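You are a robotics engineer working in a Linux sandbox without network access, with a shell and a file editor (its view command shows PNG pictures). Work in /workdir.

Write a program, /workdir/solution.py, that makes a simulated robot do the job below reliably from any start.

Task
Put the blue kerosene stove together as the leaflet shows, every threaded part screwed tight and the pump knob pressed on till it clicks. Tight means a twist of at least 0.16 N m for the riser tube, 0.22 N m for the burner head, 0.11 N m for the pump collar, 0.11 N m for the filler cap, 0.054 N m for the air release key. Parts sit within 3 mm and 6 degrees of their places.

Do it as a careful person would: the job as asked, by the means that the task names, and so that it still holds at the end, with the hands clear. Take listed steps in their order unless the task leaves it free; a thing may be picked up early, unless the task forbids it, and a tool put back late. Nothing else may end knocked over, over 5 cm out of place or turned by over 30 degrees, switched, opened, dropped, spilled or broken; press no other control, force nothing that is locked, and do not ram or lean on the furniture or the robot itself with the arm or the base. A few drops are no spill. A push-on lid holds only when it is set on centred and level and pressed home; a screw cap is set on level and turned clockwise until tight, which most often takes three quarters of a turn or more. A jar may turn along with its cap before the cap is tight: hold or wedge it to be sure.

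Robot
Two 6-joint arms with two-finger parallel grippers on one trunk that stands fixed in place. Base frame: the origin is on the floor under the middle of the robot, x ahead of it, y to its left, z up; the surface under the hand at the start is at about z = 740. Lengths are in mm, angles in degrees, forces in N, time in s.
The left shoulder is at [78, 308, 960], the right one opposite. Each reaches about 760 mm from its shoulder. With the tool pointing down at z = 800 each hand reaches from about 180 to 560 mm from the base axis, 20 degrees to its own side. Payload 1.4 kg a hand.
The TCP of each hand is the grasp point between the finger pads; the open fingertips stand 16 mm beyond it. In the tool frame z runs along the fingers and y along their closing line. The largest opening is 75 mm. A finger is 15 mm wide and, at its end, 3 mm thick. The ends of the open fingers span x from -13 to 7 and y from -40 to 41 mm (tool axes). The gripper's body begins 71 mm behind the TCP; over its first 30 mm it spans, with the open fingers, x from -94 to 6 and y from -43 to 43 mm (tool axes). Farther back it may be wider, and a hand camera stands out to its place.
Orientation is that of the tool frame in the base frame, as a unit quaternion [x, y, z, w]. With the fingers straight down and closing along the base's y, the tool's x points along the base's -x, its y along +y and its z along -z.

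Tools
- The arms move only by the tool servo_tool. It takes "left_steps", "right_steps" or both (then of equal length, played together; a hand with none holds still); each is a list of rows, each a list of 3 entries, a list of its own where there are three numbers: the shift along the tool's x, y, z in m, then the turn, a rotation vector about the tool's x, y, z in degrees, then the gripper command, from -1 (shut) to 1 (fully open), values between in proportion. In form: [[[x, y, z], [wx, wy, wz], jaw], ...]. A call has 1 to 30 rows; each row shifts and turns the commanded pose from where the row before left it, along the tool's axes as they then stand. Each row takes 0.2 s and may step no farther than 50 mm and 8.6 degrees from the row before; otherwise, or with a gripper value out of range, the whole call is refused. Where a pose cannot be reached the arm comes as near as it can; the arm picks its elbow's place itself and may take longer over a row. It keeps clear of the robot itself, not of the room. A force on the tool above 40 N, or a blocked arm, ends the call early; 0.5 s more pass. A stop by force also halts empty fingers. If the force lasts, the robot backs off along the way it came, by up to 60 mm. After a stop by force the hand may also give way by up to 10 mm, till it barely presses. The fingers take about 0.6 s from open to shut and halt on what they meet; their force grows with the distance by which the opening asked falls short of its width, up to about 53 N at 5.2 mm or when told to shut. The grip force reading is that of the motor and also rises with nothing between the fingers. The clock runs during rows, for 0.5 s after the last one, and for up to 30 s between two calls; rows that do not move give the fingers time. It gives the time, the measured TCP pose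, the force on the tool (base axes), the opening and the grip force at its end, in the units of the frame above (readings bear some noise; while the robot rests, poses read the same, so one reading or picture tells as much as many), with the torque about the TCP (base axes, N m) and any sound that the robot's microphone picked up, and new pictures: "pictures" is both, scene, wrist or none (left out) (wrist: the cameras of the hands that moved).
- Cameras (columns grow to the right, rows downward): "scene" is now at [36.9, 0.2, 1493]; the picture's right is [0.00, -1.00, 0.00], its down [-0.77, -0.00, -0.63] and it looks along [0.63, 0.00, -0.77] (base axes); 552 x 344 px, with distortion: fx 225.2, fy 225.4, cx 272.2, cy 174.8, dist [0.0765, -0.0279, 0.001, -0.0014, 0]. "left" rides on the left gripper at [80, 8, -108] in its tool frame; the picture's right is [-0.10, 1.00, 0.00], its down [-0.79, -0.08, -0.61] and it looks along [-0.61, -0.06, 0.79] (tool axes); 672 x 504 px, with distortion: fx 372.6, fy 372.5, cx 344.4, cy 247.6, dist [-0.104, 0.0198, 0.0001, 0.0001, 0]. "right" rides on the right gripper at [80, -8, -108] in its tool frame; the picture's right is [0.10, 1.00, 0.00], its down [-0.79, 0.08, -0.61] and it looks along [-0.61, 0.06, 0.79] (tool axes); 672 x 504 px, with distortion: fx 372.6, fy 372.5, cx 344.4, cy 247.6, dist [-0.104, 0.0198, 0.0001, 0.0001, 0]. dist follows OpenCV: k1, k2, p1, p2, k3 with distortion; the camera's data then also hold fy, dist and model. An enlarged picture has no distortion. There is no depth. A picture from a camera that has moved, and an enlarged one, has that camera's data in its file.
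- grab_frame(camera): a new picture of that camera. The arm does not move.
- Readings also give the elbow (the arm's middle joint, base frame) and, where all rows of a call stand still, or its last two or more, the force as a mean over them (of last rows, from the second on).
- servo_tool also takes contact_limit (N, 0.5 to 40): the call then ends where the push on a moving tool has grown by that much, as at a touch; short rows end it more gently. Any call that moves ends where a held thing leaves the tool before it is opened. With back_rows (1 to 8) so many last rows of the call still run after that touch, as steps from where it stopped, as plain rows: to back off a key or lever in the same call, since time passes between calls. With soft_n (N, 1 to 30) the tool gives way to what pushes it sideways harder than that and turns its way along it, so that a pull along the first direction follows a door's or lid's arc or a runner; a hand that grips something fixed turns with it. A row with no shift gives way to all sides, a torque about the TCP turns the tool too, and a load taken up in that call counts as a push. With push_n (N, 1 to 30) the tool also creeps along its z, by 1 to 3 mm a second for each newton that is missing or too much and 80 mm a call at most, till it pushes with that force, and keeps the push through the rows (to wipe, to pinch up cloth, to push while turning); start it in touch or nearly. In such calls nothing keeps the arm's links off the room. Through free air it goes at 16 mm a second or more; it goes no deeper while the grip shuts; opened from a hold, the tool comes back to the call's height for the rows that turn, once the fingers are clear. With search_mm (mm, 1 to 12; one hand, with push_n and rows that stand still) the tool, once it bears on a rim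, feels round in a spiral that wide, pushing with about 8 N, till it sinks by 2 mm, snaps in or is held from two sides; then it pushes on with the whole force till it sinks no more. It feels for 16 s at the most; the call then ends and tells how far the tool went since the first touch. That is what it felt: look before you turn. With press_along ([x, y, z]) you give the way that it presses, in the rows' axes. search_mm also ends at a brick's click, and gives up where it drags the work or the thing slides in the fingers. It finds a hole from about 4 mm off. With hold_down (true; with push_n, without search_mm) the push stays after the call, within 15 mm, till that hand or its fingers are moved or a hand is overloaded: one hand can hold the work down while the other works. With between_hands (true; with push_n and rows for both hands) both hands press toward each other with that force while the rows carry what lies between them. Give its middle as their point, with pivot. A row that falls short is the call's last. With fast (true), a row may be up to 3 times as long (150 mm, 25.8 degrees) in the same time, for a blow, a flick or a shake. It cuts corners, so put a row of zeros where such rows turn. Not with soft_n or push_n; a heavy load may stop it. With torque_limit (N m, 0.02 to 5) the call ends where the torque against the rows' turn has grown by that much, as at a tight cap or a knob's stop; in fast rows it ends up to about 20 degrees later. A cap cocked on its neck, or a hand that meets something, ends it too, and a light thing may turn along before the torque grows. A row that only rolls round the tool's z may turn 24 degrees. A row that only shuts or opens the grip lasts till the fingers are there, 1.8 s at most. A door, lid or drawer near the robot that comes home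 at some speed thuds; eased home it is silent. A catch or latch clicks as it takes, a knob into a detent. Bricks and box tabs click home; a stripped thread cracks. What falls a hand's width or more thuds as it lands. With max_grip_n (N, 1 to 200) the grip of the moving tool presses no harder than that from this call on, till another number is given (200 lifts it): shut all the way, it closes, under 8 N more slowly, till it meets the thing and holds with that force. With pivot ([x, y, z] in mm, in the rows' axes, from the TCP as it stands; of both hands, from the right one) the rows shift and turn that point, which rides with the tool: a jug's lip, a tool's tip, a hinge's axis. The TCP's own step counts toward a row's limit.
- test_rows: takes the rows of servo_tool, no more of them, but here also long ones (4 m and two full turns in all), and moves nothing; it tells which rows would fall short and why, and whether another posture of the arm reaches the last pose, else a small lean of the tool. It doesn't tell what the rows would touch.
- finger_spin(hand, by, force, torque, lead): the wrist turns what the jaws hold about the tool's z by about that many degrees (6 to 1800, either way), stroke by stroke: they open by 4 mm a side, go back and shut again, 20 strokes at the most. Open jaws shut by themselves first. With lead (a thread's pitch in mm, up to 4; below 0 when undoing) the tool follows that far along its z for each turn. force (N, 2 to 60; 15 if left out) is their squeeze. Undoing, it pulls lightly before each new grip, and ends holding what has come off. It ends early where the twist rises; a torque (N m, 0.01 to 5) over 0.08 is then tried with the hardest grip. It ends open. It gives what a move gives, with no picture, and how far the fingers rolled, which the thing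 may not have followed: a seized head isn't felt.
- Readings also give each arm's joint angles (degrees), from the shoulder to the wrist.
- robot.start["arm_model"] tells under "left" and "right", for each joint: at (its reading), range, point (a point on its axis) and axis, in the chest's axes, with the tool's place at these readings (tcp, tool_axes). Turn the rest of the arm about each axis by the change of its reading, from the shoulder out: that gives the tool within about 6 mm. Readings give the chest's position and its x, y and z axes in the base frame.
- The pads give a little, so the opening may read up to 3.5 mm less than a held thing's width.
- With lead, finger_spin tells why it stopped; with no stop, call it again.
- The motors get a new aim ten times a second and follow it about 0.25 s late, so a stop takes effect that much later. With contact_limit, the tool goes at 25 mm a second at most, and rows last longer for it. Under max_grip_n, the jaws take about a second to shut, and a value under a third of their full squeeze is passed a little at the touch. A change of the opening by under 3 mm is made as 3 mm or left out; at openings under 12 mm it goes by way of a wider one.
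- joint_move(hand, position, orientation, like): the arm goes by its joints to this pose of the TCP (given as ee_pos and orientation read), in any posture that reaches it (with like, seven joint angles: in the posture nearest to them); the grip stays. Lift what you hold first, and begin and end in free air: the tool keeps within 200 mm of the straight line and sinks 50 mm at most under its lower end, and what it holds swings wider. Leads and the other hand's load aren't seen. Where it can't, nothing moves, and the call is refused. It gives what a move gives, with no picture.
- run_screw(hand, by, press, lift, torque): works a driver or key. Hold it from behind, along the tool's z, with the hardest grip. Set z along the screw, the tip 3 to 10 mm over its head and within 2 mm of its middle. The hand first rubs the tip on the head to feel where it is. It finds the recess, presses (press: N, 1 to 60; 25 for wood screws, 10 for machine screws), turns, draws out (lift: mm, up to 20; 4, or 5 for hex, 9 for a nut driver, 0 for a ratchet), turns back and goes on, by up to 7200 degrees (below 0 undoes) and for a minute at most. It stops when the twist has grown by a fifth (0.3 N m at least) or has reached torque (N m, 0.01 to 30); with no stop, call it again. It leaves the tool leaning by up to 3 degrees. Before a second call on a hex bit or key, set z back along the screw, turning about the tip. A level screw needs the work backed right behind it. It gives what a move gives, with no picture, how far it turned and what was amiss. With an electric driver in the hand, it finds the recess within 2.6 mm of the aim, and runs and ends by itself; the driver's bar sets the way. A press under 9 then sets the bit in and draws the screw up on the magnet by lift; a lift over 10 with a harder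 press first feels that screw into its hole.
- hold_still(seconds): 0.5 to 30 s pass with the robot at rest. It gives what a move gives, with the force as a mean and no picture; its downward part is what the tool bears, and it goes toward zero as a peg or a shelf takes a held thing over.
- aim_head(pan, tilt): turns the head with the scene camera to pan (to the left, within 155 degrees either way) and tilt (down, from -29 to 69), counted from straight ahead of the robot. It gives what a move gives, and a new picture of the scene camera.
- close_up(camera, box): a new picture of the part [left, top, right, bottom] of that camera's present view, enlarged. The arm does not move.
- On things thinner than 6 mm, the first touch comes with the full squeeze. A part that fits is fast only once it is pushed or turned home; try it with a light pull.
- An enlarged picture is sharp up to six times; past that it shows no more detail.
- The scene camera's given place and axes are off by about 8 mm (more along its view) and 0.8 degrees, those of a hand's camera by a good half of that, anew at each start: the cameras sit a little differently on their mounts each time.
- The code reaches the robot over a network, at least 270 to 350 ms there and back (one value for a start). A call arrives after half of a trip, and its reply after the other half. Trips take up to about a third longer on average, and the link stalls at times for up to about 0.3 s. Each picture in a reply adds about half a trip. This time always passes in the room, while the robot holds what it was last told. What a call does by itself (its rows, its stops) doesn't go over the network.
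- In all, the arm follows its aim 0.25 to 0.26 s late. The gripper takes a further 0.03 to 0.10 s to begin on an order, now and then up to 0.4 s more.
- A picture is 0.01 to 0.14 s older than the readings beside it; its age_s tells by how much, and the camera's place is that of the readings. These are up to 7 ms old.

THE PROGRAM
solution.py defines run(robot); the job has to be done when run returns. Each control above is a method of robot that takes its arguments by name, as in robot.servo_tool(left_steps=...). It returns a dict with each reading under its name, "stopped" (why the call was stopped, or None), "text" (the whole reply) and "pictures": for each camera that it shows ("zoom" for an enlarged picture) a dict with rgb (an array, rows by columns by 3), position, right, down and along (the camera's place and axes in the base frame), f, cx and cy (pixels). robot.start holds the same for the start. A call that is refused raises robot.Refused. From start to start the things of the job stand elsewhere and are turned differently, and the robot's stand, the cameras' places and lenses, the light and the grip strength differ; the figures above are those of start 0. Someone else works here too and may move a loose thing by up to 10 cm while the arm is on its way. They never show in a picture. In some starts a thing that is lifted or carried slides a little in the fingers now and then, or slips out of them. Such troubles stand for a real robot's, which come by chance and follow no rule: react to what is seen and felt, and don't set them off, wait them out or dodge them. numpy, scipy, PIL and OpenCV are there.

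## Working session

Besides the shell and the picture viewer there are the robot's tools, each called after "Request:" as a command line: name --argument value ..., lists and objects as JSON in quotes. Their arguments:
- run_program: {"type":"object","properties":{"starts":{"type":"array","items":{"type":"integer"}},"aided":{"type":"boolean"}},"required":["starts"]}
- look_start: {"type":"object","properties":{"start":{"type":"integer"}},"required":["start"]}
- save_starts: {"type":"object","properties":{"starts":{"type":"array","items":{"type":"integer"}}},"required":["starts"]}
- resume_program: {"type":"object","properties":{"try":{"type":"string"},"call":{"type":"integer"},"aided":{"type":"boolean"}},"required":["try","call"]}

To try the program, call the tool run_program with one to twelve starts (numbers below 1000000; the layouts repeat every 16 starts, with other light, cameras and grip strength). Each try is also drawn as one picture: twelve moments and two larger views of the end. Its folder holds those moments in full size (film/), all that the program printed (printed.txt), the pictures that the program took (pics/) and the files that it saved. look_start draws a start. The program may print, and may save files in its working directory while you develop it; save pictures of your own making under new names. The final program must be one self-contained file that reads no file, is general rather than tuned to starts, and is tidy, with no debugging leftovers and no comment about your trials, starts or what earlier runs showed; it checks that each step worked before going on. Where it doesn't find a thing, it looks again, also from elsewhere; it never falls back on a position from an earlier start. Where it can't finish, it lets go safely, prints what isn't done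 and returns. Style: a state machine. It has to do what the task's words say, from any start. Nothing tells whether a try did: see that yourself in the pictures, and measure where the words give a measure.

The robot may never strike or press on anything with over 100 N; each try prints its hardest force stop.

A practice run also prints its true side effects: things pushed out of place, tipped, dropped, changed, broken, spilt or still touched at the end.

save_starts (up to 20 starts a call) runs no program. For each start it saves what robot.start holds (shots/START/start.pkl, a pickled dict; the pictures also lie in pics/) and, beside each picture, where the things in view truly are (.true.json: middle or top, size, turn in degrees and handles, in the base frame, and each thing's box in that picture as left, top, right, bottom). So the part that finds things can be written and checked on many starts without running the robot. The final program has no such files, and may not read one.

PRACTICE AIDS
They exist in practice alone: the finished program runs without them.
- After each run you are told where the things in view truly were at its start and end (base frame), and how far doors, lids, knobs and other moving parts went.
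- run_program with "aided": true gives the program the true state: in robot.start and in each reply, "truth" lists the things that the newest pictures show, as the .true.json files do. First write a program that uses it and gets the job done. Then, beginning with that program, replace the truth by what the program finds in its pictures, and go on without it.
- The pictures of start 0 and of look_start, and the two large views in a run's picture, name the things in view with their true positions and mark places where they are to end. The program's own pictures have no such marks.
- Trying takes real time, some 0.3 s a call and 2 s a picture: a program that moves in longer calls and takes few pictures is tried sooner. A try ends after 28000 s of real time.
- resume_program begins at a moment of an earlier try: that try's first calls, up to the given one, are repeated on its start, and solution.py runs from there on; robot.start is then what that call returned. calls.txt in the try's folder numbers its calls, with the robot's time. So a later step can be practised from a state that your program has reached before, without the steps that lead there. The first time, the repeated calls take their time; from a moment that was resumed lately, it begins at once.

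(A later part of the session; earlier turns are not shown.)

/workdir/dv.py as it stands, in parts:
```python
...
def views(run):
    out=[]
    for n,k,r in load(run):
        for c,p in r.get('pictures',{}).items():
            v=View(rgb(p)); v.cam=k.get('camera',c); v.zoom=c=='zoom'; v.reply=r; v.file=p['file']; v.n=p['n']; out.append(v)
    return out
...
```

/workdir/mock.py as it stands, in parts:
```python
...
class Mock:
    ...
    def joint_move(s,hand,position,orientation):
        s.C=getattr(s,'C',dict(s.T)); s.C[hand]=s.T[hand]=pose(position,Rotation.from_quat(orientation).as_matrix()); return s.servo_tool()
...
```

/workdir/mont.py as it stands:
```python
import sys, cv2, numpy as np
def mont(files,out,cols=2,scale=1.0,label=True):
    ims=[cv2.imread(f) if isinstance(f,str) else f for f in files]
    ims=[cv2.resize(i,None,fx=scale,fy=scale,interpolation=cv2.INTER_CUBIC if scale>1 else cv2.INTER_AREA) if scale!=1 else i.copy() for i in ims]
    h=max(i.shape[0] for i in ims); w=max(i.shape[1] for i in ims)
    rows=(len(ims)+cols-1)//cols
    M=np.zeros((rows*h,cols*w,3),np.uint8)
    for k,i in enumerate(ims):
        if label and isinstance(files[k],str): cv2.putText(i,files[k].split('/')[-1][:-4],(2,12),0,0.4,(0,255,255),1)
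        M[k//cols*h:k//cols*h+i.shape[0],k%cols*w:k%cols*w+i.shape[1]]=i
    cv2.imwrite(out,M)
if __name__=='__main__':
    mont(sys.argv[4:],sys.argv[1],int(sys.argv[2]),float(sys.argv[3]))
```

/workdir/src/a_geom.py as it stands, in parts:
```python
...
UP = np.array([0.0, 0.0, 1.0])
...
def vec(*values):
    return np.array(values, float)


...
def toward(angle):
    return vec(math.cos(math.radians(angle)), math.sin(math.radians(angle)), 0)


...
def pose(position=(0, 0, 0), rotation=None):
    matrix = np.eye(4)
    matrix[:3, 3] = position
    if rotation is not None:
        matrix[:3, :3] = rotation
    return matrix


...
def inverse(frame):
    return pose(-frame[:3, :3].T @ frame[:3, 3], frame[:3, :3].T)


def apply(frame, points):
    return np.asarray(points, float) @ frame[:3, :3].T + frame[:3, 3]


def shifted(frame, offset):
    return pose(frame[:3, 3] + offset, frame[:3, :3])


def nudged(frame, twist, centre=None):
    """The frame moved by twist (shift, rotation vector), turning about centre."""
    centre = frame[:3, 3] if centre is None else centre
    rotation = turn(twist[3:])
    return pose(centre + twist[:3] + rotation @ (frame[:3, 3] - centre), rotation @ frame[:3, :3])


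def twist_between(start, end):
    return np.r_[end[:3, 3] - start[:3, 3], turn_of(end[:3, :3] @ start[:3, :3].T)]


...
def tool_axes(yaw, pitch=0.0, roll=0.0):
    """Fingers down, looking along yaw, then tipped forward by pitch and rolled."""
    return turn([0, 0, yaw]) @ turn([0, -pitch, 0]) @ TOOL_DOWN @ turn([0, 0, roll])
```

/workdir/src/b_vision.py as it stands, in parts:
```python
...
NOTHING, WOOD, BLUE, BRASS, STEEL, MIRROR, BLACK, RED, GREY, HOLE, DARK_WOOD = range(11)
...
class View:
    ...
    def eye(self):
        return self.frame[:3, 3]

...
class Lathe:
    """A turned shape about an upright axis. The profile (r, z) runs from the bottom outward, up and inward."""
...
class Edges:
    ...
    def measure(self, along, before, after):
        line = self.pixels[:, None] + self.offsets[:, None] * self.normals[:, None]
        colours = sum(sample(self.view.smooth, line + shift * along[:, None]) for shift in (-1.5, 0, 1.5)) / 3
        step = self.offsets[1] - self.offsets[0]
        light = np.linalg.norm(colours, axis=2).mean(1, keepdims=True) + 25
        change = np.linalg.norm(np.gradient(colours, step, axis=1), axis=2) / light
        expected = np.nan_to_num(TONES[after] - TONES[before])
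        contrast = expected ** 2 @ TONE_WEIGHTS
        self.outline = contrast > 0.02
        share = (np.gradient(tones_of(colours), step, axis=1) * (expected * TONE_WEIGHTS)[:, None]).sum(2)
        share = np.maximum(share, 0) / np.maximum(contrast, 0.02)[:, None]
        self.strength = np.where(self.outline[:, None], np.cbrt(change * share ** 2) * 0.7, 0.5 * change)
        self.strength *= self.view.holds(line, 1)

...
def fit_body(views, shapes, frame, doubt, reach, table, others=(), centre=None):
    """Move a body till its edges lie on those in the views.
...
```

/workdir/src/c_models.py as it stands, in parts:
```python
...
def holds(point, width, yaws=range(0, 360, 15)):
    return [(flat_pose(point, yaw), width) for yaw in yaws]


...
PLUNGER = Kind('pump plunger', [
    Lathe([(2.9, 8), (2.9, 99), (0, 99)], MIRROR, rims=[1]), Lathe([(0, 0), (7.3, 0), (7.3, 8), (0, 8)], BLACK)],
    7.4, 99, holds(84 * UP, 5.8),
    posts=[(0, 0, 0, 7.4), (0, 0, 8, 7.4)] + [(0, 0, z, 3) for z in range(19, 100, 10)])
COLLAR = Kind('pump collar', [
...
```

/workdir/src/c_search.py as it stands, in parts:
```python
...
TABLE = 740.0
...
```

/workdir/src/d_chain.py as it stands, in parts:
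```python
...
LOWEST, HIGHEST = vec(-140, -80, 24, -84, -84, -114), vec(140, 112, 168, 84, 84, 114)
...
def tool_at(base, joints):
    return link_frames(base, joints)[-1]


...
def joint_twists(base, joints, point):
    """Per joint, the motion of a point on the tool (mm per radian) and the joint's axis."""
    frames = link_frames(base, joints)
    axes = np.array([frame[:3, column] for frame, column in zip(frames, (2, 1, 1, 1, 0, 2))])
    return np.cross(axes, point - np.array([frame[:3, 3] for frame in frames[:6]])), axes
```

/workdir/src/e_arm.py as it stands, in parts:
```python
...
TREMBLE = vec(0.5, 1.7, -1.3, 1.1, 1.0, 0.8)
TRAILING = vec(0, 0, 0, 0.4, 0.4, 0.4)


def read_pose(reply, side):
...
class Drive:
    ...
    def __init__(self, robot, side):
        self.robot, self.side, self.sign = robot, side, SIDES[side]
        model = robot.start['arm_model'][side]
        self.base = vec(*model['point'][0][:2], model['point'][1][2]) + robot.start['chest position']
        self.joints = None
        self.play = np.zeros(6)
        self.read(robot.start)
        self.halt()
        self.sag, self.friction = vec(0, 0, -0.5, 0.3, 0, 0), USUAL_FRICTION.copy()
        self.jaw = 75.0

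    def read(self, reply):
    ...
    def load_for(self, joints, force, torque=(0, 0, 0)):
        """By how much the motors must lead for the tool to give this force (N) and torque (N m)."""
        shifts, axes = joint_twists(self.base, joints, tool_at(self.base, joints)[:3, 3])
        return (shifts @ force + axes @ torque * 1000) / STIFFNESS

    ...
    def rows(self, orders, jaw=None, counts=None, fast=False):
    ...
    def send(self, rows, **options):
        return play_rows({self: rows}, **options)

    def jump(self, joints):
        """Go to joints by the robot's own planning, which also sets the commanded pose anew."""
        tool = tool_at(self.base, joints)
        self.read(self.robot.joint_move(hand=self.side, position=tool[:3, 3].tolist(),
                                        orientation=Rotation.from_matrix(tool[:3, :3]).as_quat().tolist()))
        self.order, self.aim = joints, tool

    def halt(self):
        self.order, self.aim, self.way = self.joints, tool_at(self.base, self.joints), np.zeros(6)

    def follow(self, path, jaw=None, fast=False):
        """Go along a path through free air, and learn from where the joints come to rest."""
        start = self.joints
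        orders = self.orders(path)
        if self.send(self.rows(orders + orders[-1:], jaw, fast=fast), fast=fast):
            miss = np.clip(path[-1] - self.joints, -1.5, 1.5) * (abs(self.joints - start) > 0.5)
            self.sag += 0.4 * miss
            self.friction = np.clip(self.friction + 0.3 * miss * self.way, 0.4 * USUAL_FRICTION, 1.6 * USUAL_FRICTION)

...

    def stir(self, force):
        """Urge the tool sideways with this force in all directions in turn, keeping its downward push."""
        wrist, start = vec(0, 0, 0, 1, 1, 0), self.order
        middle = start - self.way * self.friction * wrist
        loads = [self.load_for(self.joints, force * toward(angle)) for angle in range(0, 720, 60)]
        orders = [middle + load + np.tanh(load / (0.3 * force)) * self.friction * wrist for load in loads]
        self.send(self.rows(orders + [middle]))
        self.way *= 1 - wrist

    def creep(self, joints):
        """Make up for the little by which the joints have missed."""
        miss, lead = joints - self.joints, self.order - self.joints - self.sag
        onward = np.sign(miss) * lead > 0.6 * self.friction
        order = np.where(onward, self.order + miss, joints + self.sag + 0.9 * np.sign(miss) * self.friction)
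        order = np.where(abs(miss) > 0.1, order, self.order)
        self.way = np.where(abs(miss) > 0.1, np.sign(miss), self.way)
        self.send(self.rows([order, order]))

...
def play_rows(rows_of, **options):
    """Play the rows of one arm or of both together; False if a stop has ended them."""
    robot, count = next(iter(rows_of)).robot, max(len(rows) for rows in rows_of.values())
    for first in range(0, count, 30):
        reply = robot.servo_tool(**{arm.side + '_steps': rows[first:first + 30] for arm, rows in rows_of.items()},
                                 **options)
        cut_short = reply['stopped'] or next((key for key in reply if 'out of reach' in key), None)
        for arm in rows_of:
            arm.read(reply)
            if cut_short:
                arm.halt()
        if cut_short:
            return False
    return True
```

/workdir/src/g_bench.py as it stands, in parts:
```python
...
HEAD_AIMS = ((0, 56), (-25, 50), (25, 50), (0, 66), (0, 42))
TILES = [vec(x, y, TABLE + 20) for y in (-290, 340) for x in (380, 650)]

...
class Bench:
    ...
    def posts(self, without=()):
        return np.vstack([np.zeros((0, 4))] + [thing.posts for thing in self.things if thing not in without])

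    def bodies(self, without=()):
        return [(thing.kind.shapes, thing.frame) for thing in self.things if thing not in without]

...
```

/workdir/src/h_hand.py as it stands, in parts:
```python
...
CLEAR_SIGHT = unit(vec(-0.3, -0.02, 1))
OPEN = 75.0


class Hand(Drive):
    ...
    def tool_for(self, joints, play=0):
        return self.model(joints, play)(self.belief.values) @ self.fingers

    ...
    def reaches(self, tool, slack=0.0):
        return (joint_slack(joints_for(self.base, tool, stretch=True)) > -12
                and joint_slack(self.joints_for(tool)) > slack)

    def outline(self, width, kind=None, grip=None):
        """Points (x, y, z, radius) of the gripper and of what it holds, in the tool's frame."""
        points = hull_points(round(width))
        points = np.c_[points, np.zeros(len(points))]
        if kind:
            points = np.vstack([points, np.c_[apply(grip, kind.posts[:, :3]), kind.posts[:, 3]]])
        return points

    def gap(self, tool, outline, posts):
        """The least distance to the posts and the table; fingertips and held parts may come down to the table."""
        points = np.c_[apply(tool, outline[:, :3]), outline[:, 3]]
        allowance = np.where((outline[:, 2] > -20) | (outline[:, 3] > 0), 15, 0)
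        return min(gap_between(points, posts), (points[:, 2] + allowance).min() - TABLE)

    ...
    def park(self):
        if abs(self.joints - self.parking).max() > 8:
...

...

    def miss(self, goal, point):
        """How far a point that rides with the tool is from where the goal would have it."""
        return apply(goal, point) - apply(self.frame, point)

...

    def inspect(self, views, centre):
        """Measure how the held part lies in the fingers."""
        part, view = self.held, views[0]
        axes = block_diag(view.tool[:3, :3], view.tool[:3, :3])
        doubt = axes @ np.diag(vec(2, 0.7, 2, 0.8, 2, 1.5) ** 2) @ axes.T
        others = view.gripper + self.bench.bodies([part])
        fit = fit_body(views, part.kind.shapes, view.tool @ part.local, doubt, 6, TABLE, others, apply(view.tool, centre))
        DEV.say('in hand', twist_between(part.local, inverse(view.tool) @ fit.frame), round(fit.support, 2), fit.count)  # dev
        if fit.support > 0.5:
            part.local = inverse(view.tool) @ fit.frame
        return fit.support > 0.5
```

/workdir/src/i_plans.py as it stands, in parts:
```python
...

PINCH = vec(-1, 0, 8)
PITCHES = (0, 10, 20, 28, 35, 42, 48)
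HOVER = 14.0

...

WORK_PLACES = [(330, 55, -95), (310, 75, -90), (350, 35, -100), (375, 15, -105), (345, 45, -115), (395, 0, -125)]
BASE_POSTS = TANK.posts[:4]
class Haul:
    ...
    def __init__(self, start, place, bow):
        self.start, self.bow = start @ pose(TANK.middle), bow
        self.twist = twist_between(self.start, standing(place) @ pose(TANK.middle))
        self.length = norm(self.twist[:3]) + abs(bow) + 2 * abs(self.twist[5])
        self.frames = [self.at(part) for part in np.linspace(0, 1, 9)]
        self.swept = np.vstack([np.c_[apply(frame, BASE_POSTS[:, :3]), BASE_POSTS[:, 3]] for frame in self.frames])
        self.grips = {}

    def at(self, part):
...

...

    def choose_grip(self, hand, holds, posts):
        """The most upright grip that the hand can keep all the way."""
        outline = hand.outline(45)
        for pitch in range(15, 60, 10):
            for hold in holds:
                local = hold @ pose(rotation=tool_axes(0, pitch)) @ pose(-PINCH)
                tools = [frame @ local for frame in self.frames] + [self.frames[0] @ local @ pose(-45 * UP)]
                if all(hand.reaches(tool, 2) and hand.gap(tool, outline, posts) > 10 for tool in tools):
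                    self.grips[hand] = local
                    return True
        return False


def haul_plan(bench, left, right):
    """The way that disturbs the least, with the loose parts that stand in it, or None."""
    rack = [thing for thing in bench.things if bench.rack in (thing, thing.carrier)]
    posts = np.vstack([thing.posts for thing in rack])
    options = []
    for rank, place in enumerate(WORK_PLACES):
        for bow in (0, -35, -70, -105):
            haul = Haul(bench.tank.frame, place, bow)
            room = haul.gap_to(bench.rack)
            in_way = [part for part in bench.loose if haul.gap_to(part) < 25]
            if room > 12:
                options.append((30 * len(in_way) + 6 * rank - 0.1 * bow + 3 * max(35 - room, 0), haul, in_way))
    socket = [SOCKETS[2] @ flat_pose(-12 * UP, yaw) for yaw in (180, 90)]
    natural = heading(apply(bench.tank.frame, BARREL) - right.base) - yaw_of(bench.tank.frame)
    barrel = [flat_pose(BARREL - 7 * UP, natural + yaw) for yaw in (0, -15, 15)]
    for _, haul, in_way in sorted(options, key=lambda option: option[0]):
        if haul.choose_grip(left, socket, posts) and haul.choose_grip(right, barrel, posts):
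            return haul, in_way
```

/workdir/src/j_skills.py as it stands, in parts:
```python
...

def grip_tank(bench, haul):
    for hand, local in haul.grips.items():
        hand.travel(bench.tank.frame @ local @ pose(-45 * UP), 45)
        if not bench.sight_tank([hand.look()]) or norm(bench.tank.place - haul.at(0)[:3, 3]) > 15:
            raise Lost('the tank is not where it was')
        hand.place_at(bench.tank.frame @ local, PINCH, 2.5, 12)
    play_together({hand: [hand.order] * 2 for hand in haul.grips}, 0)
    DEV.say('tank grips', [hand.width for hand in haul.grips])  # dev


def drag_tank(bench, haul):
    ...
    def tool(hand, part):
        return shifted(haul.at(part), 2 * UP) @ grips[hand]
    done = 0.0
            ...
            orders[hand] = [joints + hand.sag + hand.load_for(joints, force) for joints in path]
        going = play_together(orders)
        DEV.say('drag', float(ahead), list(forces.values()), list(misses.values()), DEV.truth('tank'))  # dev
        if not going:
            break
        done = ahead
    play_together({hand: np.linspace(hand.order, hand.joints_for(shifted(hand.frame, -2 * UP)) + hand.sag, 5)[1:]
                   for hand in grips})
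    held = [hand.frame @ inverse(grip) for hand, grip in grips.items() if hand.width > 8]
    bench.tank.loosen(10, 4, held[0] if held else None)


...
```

View /workdir/v/a.png

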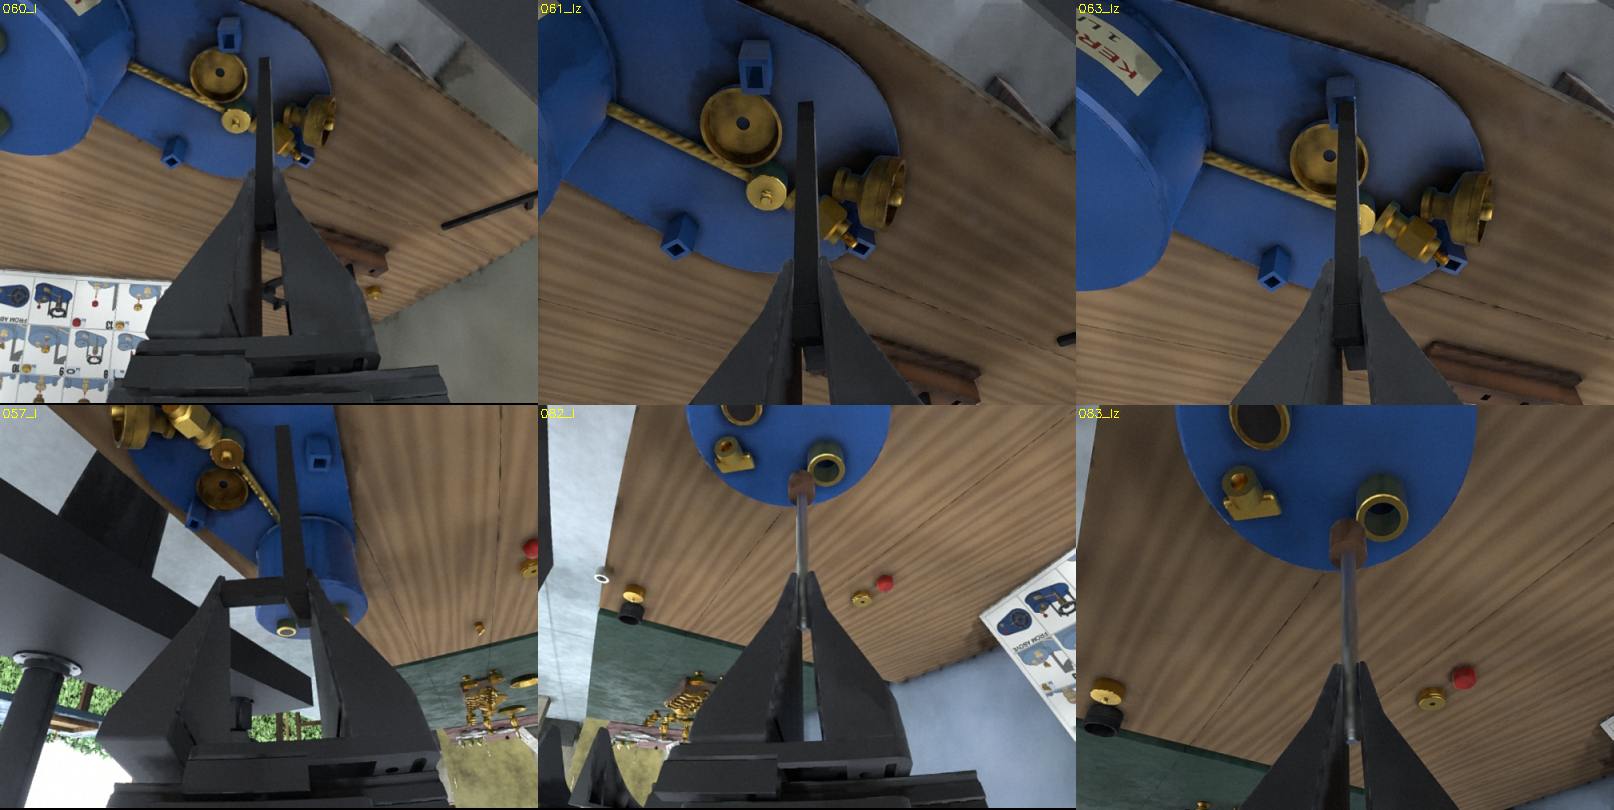

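```bash
cd /workdir
cat ih.py; cat ov.py; grep -h "in hand\|===== " runs/016_start21/dev.txt runs/016_start19/dev.txt | cut -c1-90 | awk '/=====/{n=$5" "$6; next} {print $3, n, $(NF-1), $NF}' | paste -sd' ' | fold -w 200
```

```text
"in-hand fits offline: python3 ih.py run:zoompic ..."
import sys; from dv2 import *
ims=[]
for a in sys.argv[1:]:
  d,ps=a.split(':')
  for n in map(int,ps.split(',')):
    V=noted(d,[n-1,n]); w,v=V[n-1],V[n]; T=v.note['tool']; part=min((t for t in v.things if t.kind.holds),key=lambda t:min(norm(apply(t.frame,h[:3,3])-T[:3,3]) for h,_ in t.kind.holds))
    oth=v.gripper+[(t.kind.shapes,t.frame) for t in v.things if t is not part]; ax=block_diag(T[:3,:3],T[:3,:3])
    f=fit_body([w,v],part.kind.shapes,part.frame,ax@np.diag(vec(2,.7,2,.8,2,1.5)**2)@ax.T,6,TABLE,oth,apply(T,PINCH))
    print(d[-3:],n,part.kind.name,twist_between(inverse(T)@part.frame,inverse(T)@f.frame),round(f.support,2),f.count)
    E=Edges(v,part.kind.shapes,f.frame,oth,TABLE,4,9); v.rgb=np.clip(v.rgb*min(2.2,130/np.median(v.rgb.mean(2)+20)),0,255).astype(np.uint8)
    c=(E.pixels.min(0)+E.pixels.max(0))/2; r=np.ptp(E.pixels,axis=0).max()/2+14; s=175/r; im=draw(v,[E],s)
    ims.append(cv2.getRectSubPix(im,(350,350),tuple(c*s)))
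mont(ims,'/workdir/v/a.png',4,1)
"python3 ov.py cols scale run:pic[,pic] ...  -> v/a.png (model as believed when the picture was taken); suffix r = raw"
import sys; from dv2 import *
cols,sc=int(sys.argv[1]),float(sys.argv[2]); ims=[]
for a in sys.argv[3:]:
    d,ps=a.split(':'); V=noted(d,[int(p.rstrip('r')) for p in ps.split(',')])
    for p in ps.split(','):
        v=V[int(p.rstrip('r'))]; im=v.rgb[:,:,::-1].copy() if p.endswith('r') else overlay(v)
        im=np.clip(im*min(2.0,110/np.median(v.rgb.mean(2)+20)),0,255).astype(np.uint8); cv2.putText(im,d[-3:]+':'+p,(4,20),0,.7,(0,255,255),2); ims.append(im)
mont(ims,'/workdir/v/a.png',cols,sc)
p27 riser tube .74 251 p29 riser tube .72 239 p31 riser tube .72 234 p36 priming cup .60 275 p38 priming cup .56 260 p40 priming cup .59 242 p45 burner head .78 199 p47 burner head .80 195 p52 inner b
urner .43 40 p55 outer burner .46 199 p58 leg  .79 371 p61 leg  .56 335 p63 leg  .43 335 p66 leg  .43 323 p73 filler cap .56 136 p76 air release .64 128 p78 air release .59 133 p83 pump plunger .60 55
 p85 pump plunger .42 55 p89 pump knob .76 146 p91 pump knob .76 146 p27 riser tube .69 254 p29 riser tube .71 245 p31 riser tube .70 241 p36 priming cup .58 262 p38 priming cup .59 254 p40 priming cu
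p .61 237 p45 burner head .45 202 p48 inner burner .54 70 p50 inner burner .55 67 p55 outer burner .69 242 p57 outer burner .69 259 p59 outer burner .72 236 p64 leg  .83 324 p66 leg  .86 311 p71 leg  
.76 280 p73 leg  .62 274 p75 leg  .67 282 p80 leg  .72 296 p82 leg  .78 297 p84 leg  .75 304 p89 pot ring .53 616 p91 pot ring .46 681 p96 pump collar .17 195 p99 pump knob .10 218
```

```bash
cd /workdir; python3 - <<'E'
import re
s=open('src/b_vision.py').read()
s=s.replace("""        self.strength = np.where(self.outline[:, None], np.cbrt(change * share ** 2) * 0.7, 0.5 * change)
""","""        directed = np.maximum(np.cbrt(change * share ** 2) * 0.7, 0.35 * change)
        self.strength = np.where(self.outline[:, None], directed, 0.5 * change)
""")
open('src/b_vision.py','w').write(s)
E
python3 ih.py 016_start21:29,38,47,52,55,73,78,85 016_start19:38,45,50,57
```

```text
t21 29 riser tube [ 0.07  0.06 -0.01 -0.05  0.08 -0.09] 0.96 238
t21 38 priming cup [-0.35  0.    0.42  0.12 -0.39  0.01] 0.78 260
t21 47 burner head [-0.05 -0.1   0.04  0.13 -0.01 -0.01] 0.98 195
t21 52 inner burner cap [-0.02 -0.59  0.11  0.07 -1.59 -0.08] 0.81 43
t21 55 outer burner cap [-1.39 -0.31  0.17 -0.12 -2.13  0.03] 0.77 201
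t21 73 filler cap [-1.83 -0.17  1.2  -0.32  0.43 -0.  ] 0.87 144
t21 78 air release key [ 0.2  -0.11 -0.31  0.33 -0.54  0.37] 0.9 133
t21 85 pump plunger [ 0.67 -0.2  -0.84  0.53  0.76 -0.71] 0.6 55
t19 38 priming cup [-0.33 -0.11  0.12  0.4  -0.96  0.04] 0.83 256
t19 45 burner head [ 3.78 -1.24 -1.36  1.63  5.46 -0.5 ] 0.63 203
t19 50 inner burner cap [ 0.33  0.11 -0.31  0.23  0.08 -0.  ] 0.95 66
t19 57 outer burner cap [-0.35  0.04  0.04 -0.72 -4.87  0.34] 0.89 257
```

View /workdir/v/a.png

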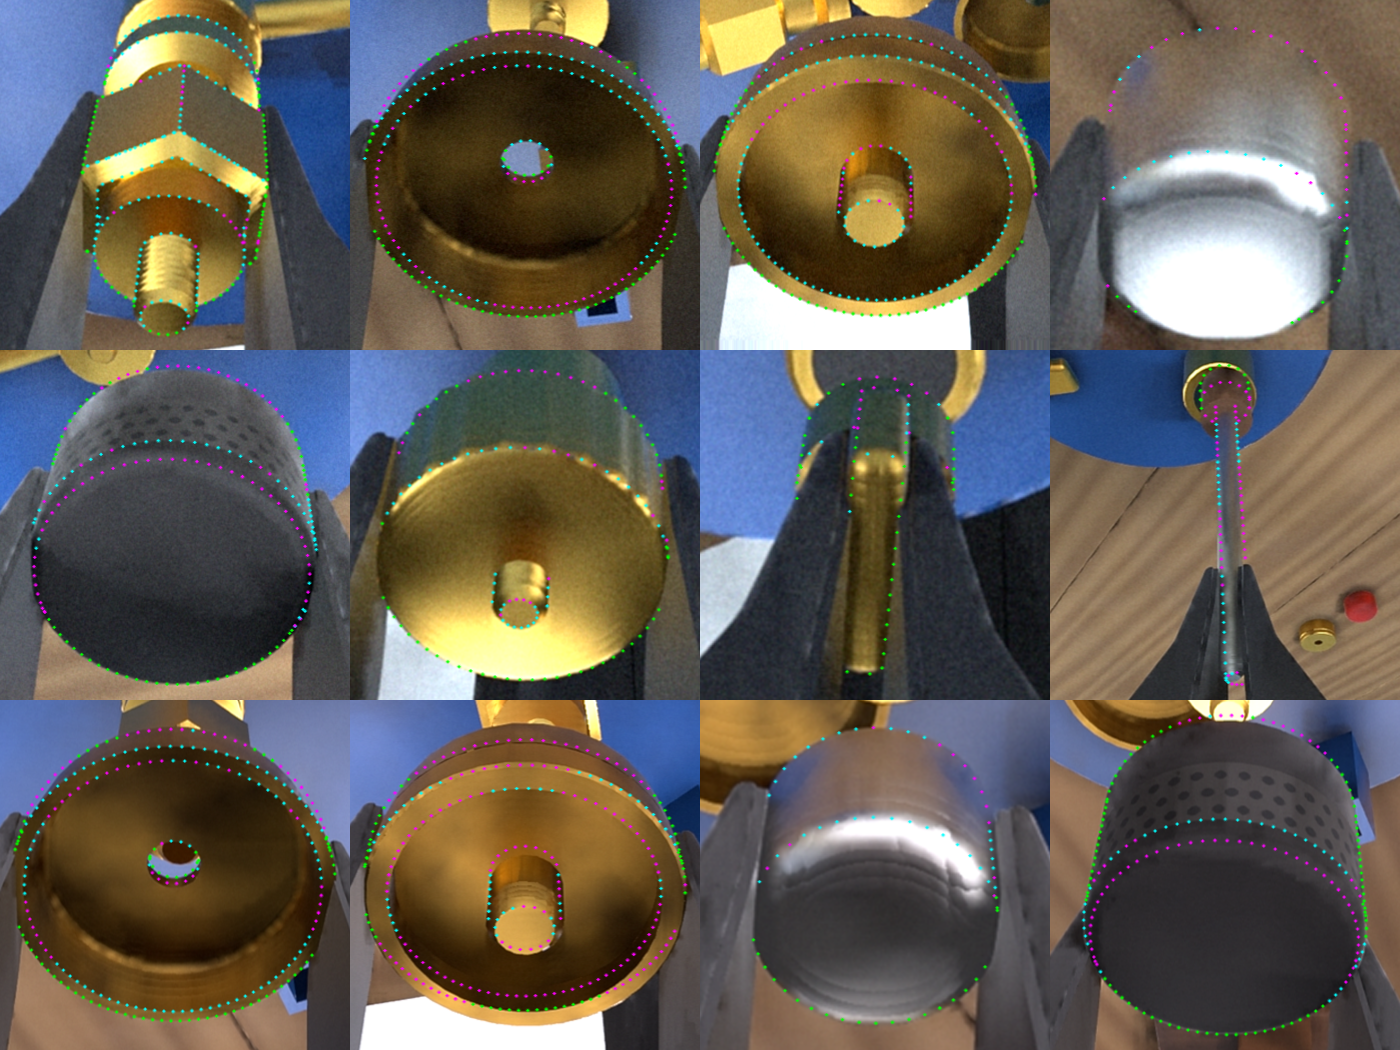

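```bash
cd /workdir; cat fit_part.py | head -50; python3 - <<'E'
import cv2,glob,numpy as np
from mont import mont
def crop(pat,c,r):
    im=cv2.imread(glob.glob(pat)[0]); im=np.clip(im*1.6,0,255).astype(np.uint8)
    return cv2.resize(cv2.getRectSubPix(im,(2*r,2*r),c),(400,400),interpolation=cv2.INTER_CUBIC)
mont([crop('runs/016_start21/p/083_*',(345,170),60),crop('runs/016_start21/p/085_*',(336,150),90),crop('runs/016_start21/p/061_*',(255,160),65),crop('runs/016_start21/p/061_*',(460,240),65)],'v/a.png',4,1)
E
```

```text
from dv import *
from c_models import *
def part_views(run,name):
    out=[];last=None
    for n,k,r in load(run):
        if r.get('pictures'): last=list(r['pictures'].values())[0]
        if n=='note:part' and k['name']==name:
            v=View(rgb(last)); v.frame=k['frame']; v.others=[(gripper_shapes(k['width']),k['tool'])]; v.k=k; out.append(v)
    return out
def alledges(S,v,T,steps):
    eye=apply(inverse(T),v.eye)
    return np.concatenate([s.edges(eye,st)[0] for s,st in zip(S,steps)])
def bundle(V,build,p,free,sched=((14,6),(10,4),(8,3),(6,2),(6,2),(6,1.5)),sd=(2,2,.7,.15,.15,20),table=740):
    "each view has v.T (pose of the part)"
    for v in V:
        if not hasattr(v,'T0'): v.T0=v.T.copy()
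    for span,blur in sched:
        S=build(p); Sp=[build({**p,k:p[k]+1e-4}) for k in free]; n=len(free)
        A=np.zeros((n+6*len(V),)*2);y=np.zeros(len(A)); A[:n,:n]+=np.eye(n)*2; ss=sw=0
        for gi,v in enumerate(V):
            T=v.T; W=1/np.array(getattr(v,'sd',sd))**2*10; sl=slice(n+6*gi,n+6*gi+6); A[sl,sl]+=np.diag(W); y[sl]-=W*twist_between(v.T0,T)
            E=Edges(v,S,T,v.others,table,span,4)
            if not len(E.pixels): continue
            eye=apply(inverse(T),v.eye); steps=[max(4*norm(s.middle-eye)/v.focal[0],.3) for s in S]
            t,w=E.targets(np.zeros(len(E.pixels)),blur); w=w*np.where(E.outline,1,.5)
            N=len(alledges(S,v,T,steps)); Jm=np.zeros((len(t),len(A)))
            for i,s in enumerate(Sp):
                L=alledges(s,v,T,steps)
                if len(L)==N: Jm[:,i]=((v.project(apply(T,L[E.index]))-E.pixels)*E.normals).sum(1)/1e-4
            for i,e in enumerate(np.eye(6)): Jm[:,n+6*gi+i]=E.shift(nudged(T,e*.01))/.01
            A+=Jm.T@(Jm*w[:,None]);y+=Jm.T@(w*t);ss+=(w*t*t).sum();sw+=w.sum()
        x=np.linalg.solve(A,y)
        for i,k in enumerate(free): p[k]+=x[i]
        for gi,v in enumerate(V): v.T=nudged(v.T,x[n+6*gi:n+6*gi+6])
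    print('rms',round(math.sqrt(ss/sw),2),int(sw),', '.join(f'{k}={p[k]:.2f}' for k in p))
    for v in V: print('   ',v.T[:3,3],round(heading(v.T[:3,0]),1),round(lean_of(v.T),1))
    return p
def show(V,S,size=330,table=740):
    out=[]
    for v in V:
        im=draw(v,[Edges(v,S,v.T,v.others,table,6)],1.5,crop=15); f=size/max(im.shape[:2]); out.append(cv2.resize(im,None,fx=f,fy=f,interpolation=cv2.INTER_AREA))
    return out
def ns(p): return type('o',(),p)
def hexa(r,z): return [r/math.cos(math.pi/6)*toward(a)+UP*z for a in range(30,390,60)]
M={}
M['riser tube']=(dict(rf=13,zf=8,rn=9,zn=13,h=12.5,zh0=18,zh1=37,h2=10.8,zh2=40,rc=10,zc=45,rs=3.4,zs=56.5,rt=2.7,top=57),
  lambda g:[Lathe([(g.rf,0),(g.rf,g.zf),(g.rn,g.zn),(g.rn,g.zh0)],BRASS,rims=[0,1]),Loft(hexa(g.h,g.zh0),hexa(g.h,g.zh1),BRASS),Loft(hexa(g.h,g.zh1),hexa(g.h2,g.zh2),BRASS,False),Lathe([(g.rc,g.zh2),(g.rc,g.zc),(g.rs,g.zc),(g.rs,g.zs),(g.rt,g.top),(0,g.top)],BRASS,rims=[1,2,4])],['top'],-75)
M['priming cup']=(dict(rb=22,r=24.8,zb=3,top=13,ri=22.7,rh=4,zf=2),lambda g:[Lathe([(g.rh,0),(g.rb,0),(g.r,g.zb),(g.r,g.top),(g.ri,g.top),(g.ri,g.zf),(g.rh,g.zf),(g.rh,0)],BRASS,rims=[0,2,3,4,6])],['top','rb','zf'],0)
M['burner head']=(dict(rf=12,rb=23,zb=22,r=25,zr=32,top=38,ri=21.5,zi=30,rp=5,zp=45,rt=3.8,H=46),lambda g:[Lathe([(g.rf,0),(g.rf,g.zb),(g.rb,g.zb),(g.rb,g.zr),(g.r,g.zr),(g.r,g.top),(g.ri,g.top),(g.ri,g.zi),(g.rp,g.zi),(g.rp,g.zp),(g.rt,g.H),(0,g.H)],BRASS,rims=[2,4,5,6,8,10])],['H','rf','zp'],0)
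M['pump collar']=(dict(r=16,top=15,rt=15.3,zc=14.3,rh=3.3),lambda g:[Lathe([(g.r,0),(g.r,g.zc),(g.rt,g.top),(g.rh,g.top),(g.rh,5)],BRASS,rims=[0,2,3])],['top','zc'],0)
```

View /workdir/v/a.png

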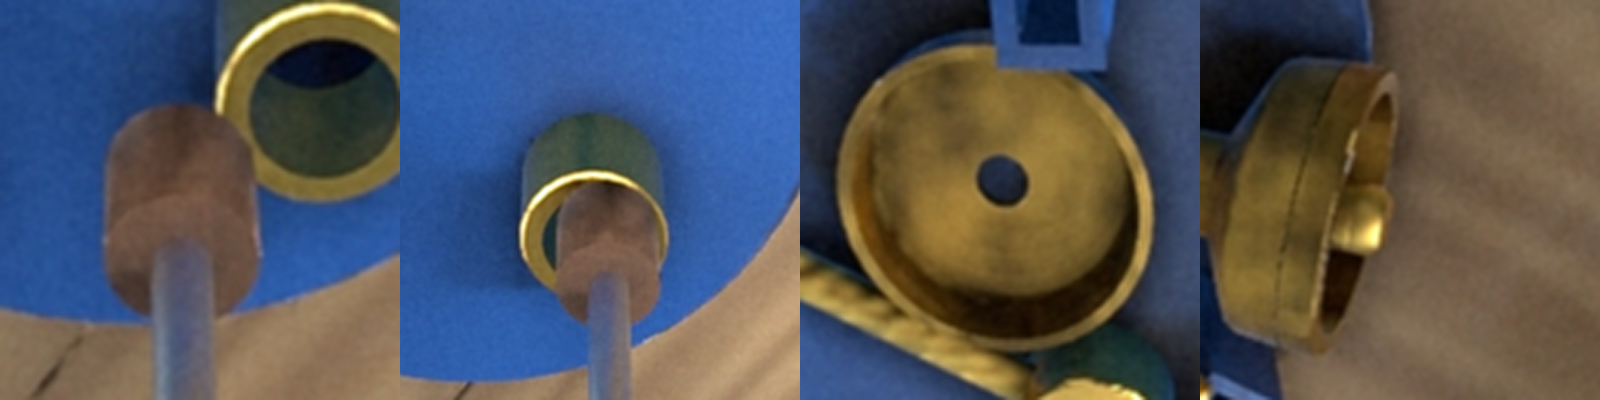

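```bash
cd /workdir; python3 - <<'E'
def sub(f,a,b,n=1):
    s=open(f).read(); assert s.count(a)>=1,(f,a); open(f,'w').write(s.replace(a,b) if n==0 else s.replace(a,b,n))
sub('src/c_models.py',"""    Lathe([(2.9, 8), (2.9, 99), (0, 99)], MIRROR, rims=[1]), Lathe([(0, 0), (7.3, 0), (7.3, 8), (0, 8)], BLACK)],
    7.4, 99, holds(84 * UP, 5.8),
    posts=[(0, 0, 0, 7.4), (0, 0, 8, 7.4)] + [(0, 0, z, 3) for z in range(19, 100, 10)])""",
"""    Lathe([(2.9, 14), (2.9, 99), (0, 99)], MIRROR, rims=[1]), Lathe([(7.1, 0), (7.1, 14), (0, 14)], DARK_WOOD)],
    7.4, 99, holds(86 * UP, 5.8),
    posts=[(0, 0, 0, 7.4), (0, 0, 14, 7.4)] + [(0, 0, z, 3) for z in range(19, 100, 10)])""")
f='src/e_arm.py'
sub(f,"TRAILING = vec(0, 0, 0, 0.4, 0.4, 0.4)\n","TRAILING = vec(0, 0, 0, 0.4, 0.4, 0.4)\nSHOULDER_ONLY, WRIST_ONLY = vec(0, 1, 0, 0, 0, 0), vec(0, 0, 0, 1, 1, 0)\n")
sub(f,"        self.jaw = 75.0\n","        self.jaw, self.adrift = 75.0, False\n")
sub(f,"""        self.read(self.robot.joint_move(hand=self.side, position=tool[:3, 3].tolist(),
                                        orientation=Rotation.from_matrix(tool[:3, :3]).as_quat().tolist()))
        self.order, self.aim = joints, tool
""","""        self.read(self.robot.joint_move(hand=self.side, position=tool[:3, 3].tolist(),
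                                        orientation=Rotation.from_matrix(tool[:3, :3]).as_quat().tolist(),
                                        like=list(self.reply[self.side + '_joint angles'])))
        self.order, self.aim, self.way, self.adrift = joints, tool, np.zeros(6), False

    def anchor(self):
        \"\"\"Get the commanded pose in hand again, after the robot has changed it by itself.\"\"\"
        try:
            self.jump(np.clip(self.joints + self.sag, LOWEST - 3.5, HIGHEST + 3.5))
        except self.robot.Refused as refusal:
            DEV.say('anchor refused', str(refusal)[:150])  # dev
            self.adrift = True
""")
sub(f,"""        start = self.joints
        orders = self.orders(path)
""","""        start = self.joints
        before = ([start] + path)[-2]
        easing = [0.25 * before + 0.75 * path[-1]] if abs(path[-1] - before).max() > 1.5 else []
        orders = self.orders(path[:-1] + easing + path[-1:])
""")
s=open(f).read()
a=s.index("    def stir(self"); b=s.index("    def creep(")
s=s[:a]+'''    def point_wrist(self, joints):
        """Move the shoulder, then bring the wrist up to its angles from below; the other joints rest."""
        rest = self.joints + self.sag
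        move = (joints - self.joints) * SHOULDER_ONLY
        ahead, lead = (joints - self.joints) * WRIST_ONLY, self.friction * WRIST_ONLY
        lifted = rest + move + np.sign(move) * self.friction
        back = np.minimum(ahead, 0) - 0.5 * WRIST_ONLY - lead
        orders = [lifted + self.way * lead] * bool(move.any())
        orders += [lifted + wrist for wrist in (back, back, ahead + lead - 0.3 * WRIST_ONLY, ahead + lead, ahead + lead)]
        self.send(self.rows(orders + [rest + move + ahead + 0.4 * lead]))
        self.sag += 0.8 * np.clip(joints - self.joints, -0.6, 0.6) * WRIST_ONLY
        self.way = 0.4 * WRIST_ONLY

    def land(self, joints, force):
        """Lower the shoulder alone to its angle, and on till the tool would press with force."""
        start = self.order + (self.joints + self.sag + 0.8 * self.friction - self.order) * SHOULDER_ONLY
        end = self.order + (joints + self.sag + self.friction - self.order) * SHOULDER_ONLY
        self.send(self.rows([start, (start + end) / 2, end, end + self.load_for(joints, -force * UP)]))
        self.way[1] = 1

    def stir(self, force):
        """Urge the tool sideways with this force in all directions in turn, keeping its downward push."""
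        middle = self.order - self.way * self.friction * WRIST_ONLY
        loads = [self.load_for(self.joints, force * toward(angle)) for angle in range(0, 540, 60)]
        orders = [middle + load + np.tanh(load / (0.3 * force)) * self.friction * WRIST_ONLY for load in loads]
        self.send(self.rows(orders + [middle]))
        self.way *= 1 - WRIST_ONLY

'''+s[b:]
s=s.replace("""            if cut_short:
                arm.halt()
""","""            if cut_short:
                arm.halt()
            if cut_short or arm.adrift and first + 30 >= count:
                arm.anchor()
""")
open(f,'w').write(s)
f='src/g_bench.py'
sub(f,"TILES = [","TRUNK = np.array([(0, y, 1500, 148) for y in (-50, 0, 50)], float)\nTILES = [")
sub(f,"return np.vstack([np.zeros((0, 4))] + [thing.posts","return np.vstack([TRUNK] + [thing.posts")
f='src/h_hand.py'
s=open(f).read()
a=s.index("    def inspect(self")
s=s[:a]+'''    def inspect(self, views, expected):
        """Measure how the held part lies in the fingers; if not about as expected, it may have slid."""
        part, view = self.held, views[0]
        axes = block_diag(view.tool[:3, :3], view.tool[:3, :3])
        others = view.gripper + self.bench.bodies([part])
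        swing = 2 if part.kind.reach > 45 else 0.7
        best = None
        for spread, reach in (((2, 0.7, 2, 0.6, swing, 1.5), 6), ((5, 1, 5, 1, 7, 2), 14)):
            fit = fit_body(views, part.kind.shapes, view.tool @ expected, axes @ np.diag(np.square(spread)) @ axes.T,
                           reach, TABLE, others, apply(view.tool, PINCH))
            DEV.say('in hand', twist_between(expected, inverse(view.tool) @ fit.frame), round(fit.support, 2), fit.count)  # dev
            best = fit if best is None or fit.support > best.support + 0.1 else best
            if best.support > 0.8:
                break
        if best.support > 0.45:
            part.local = inverse(view.tool) @ best.frame
        return best.support > 0.45
'''
s=s.replace("OPEN = 75.0\n","OPEN = 75.0\nPINCH = vec(-1, 0, 8)\n")
s=s.replace('''    def miss(self, goal, point):''','''    def fine_joints(self, point, target):
        """Joints that bring a point of the tool to target by the shoulder and the wrist alone."""
        used = SHOULDER_ONLY + WRIST_ONLY > 0
        joints, play = self.joints.copy(), np.where(used, 1.0, self.play)
        for _ in range(3):
            shifts = joint_twists(self.base, joints, apply(tool_at(self.base, joints), point))[0]
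            joints[used] += np.degrees(np.linalg.solve(shifts[used].T, target - apply(self.tool_for(joints, play), point)))
        return joints

    def miss(self, goal, point):''')
open(f,'w').write(s)
f='src/i_plans.py'
sub(f,"PINCH = vec(-1, 0, 8)\n","")
sub(f,"HOVER = 14.0","HOVER = 18.0")
sub(f,"WORK_PLACES = [(330, 55, -95), (310, 75, -90), (350, 35, -100), (375, 15, -105), (345, 45, -115), (395, 0, -125)]",
"WORK_PLACES = [(332, 40, -92), (320, 50, -90), (338, 34, -102), (355, 18, -105), (345, 30, -115), (372, 0, -120)]")
s=open(f).read()
a=s.index("    def choose_grip("); b=s.index("def haul_plan")
s=s[:a]+'''    def choose_grip(self, hand, holds, pitches, posts, righting):
        """The most upright grip that the hand can keep all the way; righting, it ends upright."""
        outline = hand.outline(45)
        for pitch in pitches:
            for hold in holds:
                local = hold @ pose(rotation=tool_axes(0, pitch)) @ pose(-PINCH)
                self.grips[hand], self.righting[hand] = local, pitch * righting
                tools = [self.tool(hand, local, part) for part in np.linspace(0, 1, 9)]
                tools.append(tools[0] @ pose(-45 * UP))
                if all(hand.reaches(tool, 2) and hand.gap(tool, outline, posts) > 10 for tool in tools):
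                    return True
        return False

    def tool(self, hand, grip, part):
        return self.at(part) @ grip @ nudged(np.eye(4), vec(0, 0, 0, 0, part * self.righting[hand], 0), PINCH)


'''+s[b:]
s=s.replace("        self.grips = {}\n","        self.grips, self.righting = {}, {}\n")
s=s.replace("posts = np.vstack([thing.posts for thing in rack])","posts = np.vstack([TRUNK] + [thing.posts for thing in rack])")
s=s.replace("""        if haul.choose_grip(left, socket, posts) and haul.choose_grip(right, barrel, posts):""",
"""        if (haul.choose_grip(left, socket, (0, 15, 25, 35, 45, 55), posts, True)
                and haul.choose_grip(right, barrel, (35, 45, 55), posts, False)):""")
open(f,'w').write(s)
f='src/j_skills.py'
sub(f,"""def grip_tank(bench, haul):
    for hand, local in haul.grips.items():
""","""def grip_tank(bench, haul):
    list(haul.grips)[1].park()
    for hand, local in haul.grips.items():
""")
sub(f,"return shifted(haul.at(part), 2 * UP) @ grips[hand]","return shifted(haul.tool(hand, grips[hand], part), 2 * UP)")
sub(f,"held = [hand.frame @ inverse(grip) for hand, grip in grips.items() if hand.width > 8]","held = [hand.frame @ inverse(haul.tool(hand, grip, done)) @ haul.at(done) for hand, grip in grips.items() if hand.width > 8]")
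E
python3 /tmp/tp.py
```

```text
0 11 [526.3 104.8] [332.  40.] -92 0 50 ['r tube'] [(120, 0), (124, 35)] 0.3
1 11 [625.3 114.5] [332.  40.] -92 -35 57 ['ng cup', 'r tube', 'collar', 'er cap'] [(120, 25), (103, 55)] 0.3
2 10 [581.9 125.9] [332.  40.] -92 0 54 ['ng cup', 'r tube', 'er cap'] [(120, 15), (109, 45)] 0.2
3 10 [542.4 105.3] [332.  40.] -92 0 45 ['r tube'] [(120, 0), (117, 35)] 0.2
4 11 [519.1  57.9] [332.  40.] -92 0 43 [] [(120, 0), (118, 35)] 0.2
5 11 [549.7  66.5] [332.  40.] -92 0 35 ['ng cup', 'r tube', 'er cap'] [(120, 0), (121, 35)] 0.2
6 11 [576.3 156.8] [332.  40.] -92 -35 42 ['ng cup', 'r tube', 'collar', 'er cap'] [(120, 0), (126, 35)] 0.2
7 11 [651.8 107.3] [332.  40.] -92 -35 40 ['r head', 'r tube'] [(30, 25), (110, 55)] 0.3
8 11 [547. 106.] [332.  40.] -92 0 70 ['r tube'] [(120, 0), (110, 35)] 0.2
9 11 [515.2 102.3] [332.  40.] -92 0 49 ['ng cup', 'r tube'] [(120, 0), (117, 35)] 0.2
10 11 [641.4 103.2] [320.  50.] -90 0 77 ['r tube'] [(30, 25), (108, 45)] 0.2
11 11 [644.6 121.2] [332.  40.] -92 0 63 ['ng cup', 'r tube'] [(120, 25), (116, 45)] 0.2
12 11 [612.6 122.2] [332.  40.] -92 0 70 ['ng cup', 'er cap'] [(120, 15), (117, 45)] 0.2
13 11 [582. 103.] [332.  40.] -92 0 70 ['ng cup', 'r tube', 'er cap'] [(120, 15), (119, 35)] 0.2
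14 11 [610.2 115.3] [332.  40.] -92 -35 49 ['r tube', 'er cap', 'er cap'] [(120, 15), (114, 45)] 0.2
15 11 [601.  13.] [320.  50.] -90 -35 53 ['r tube'] [(30, 25), (100, 35)] 0.2
```

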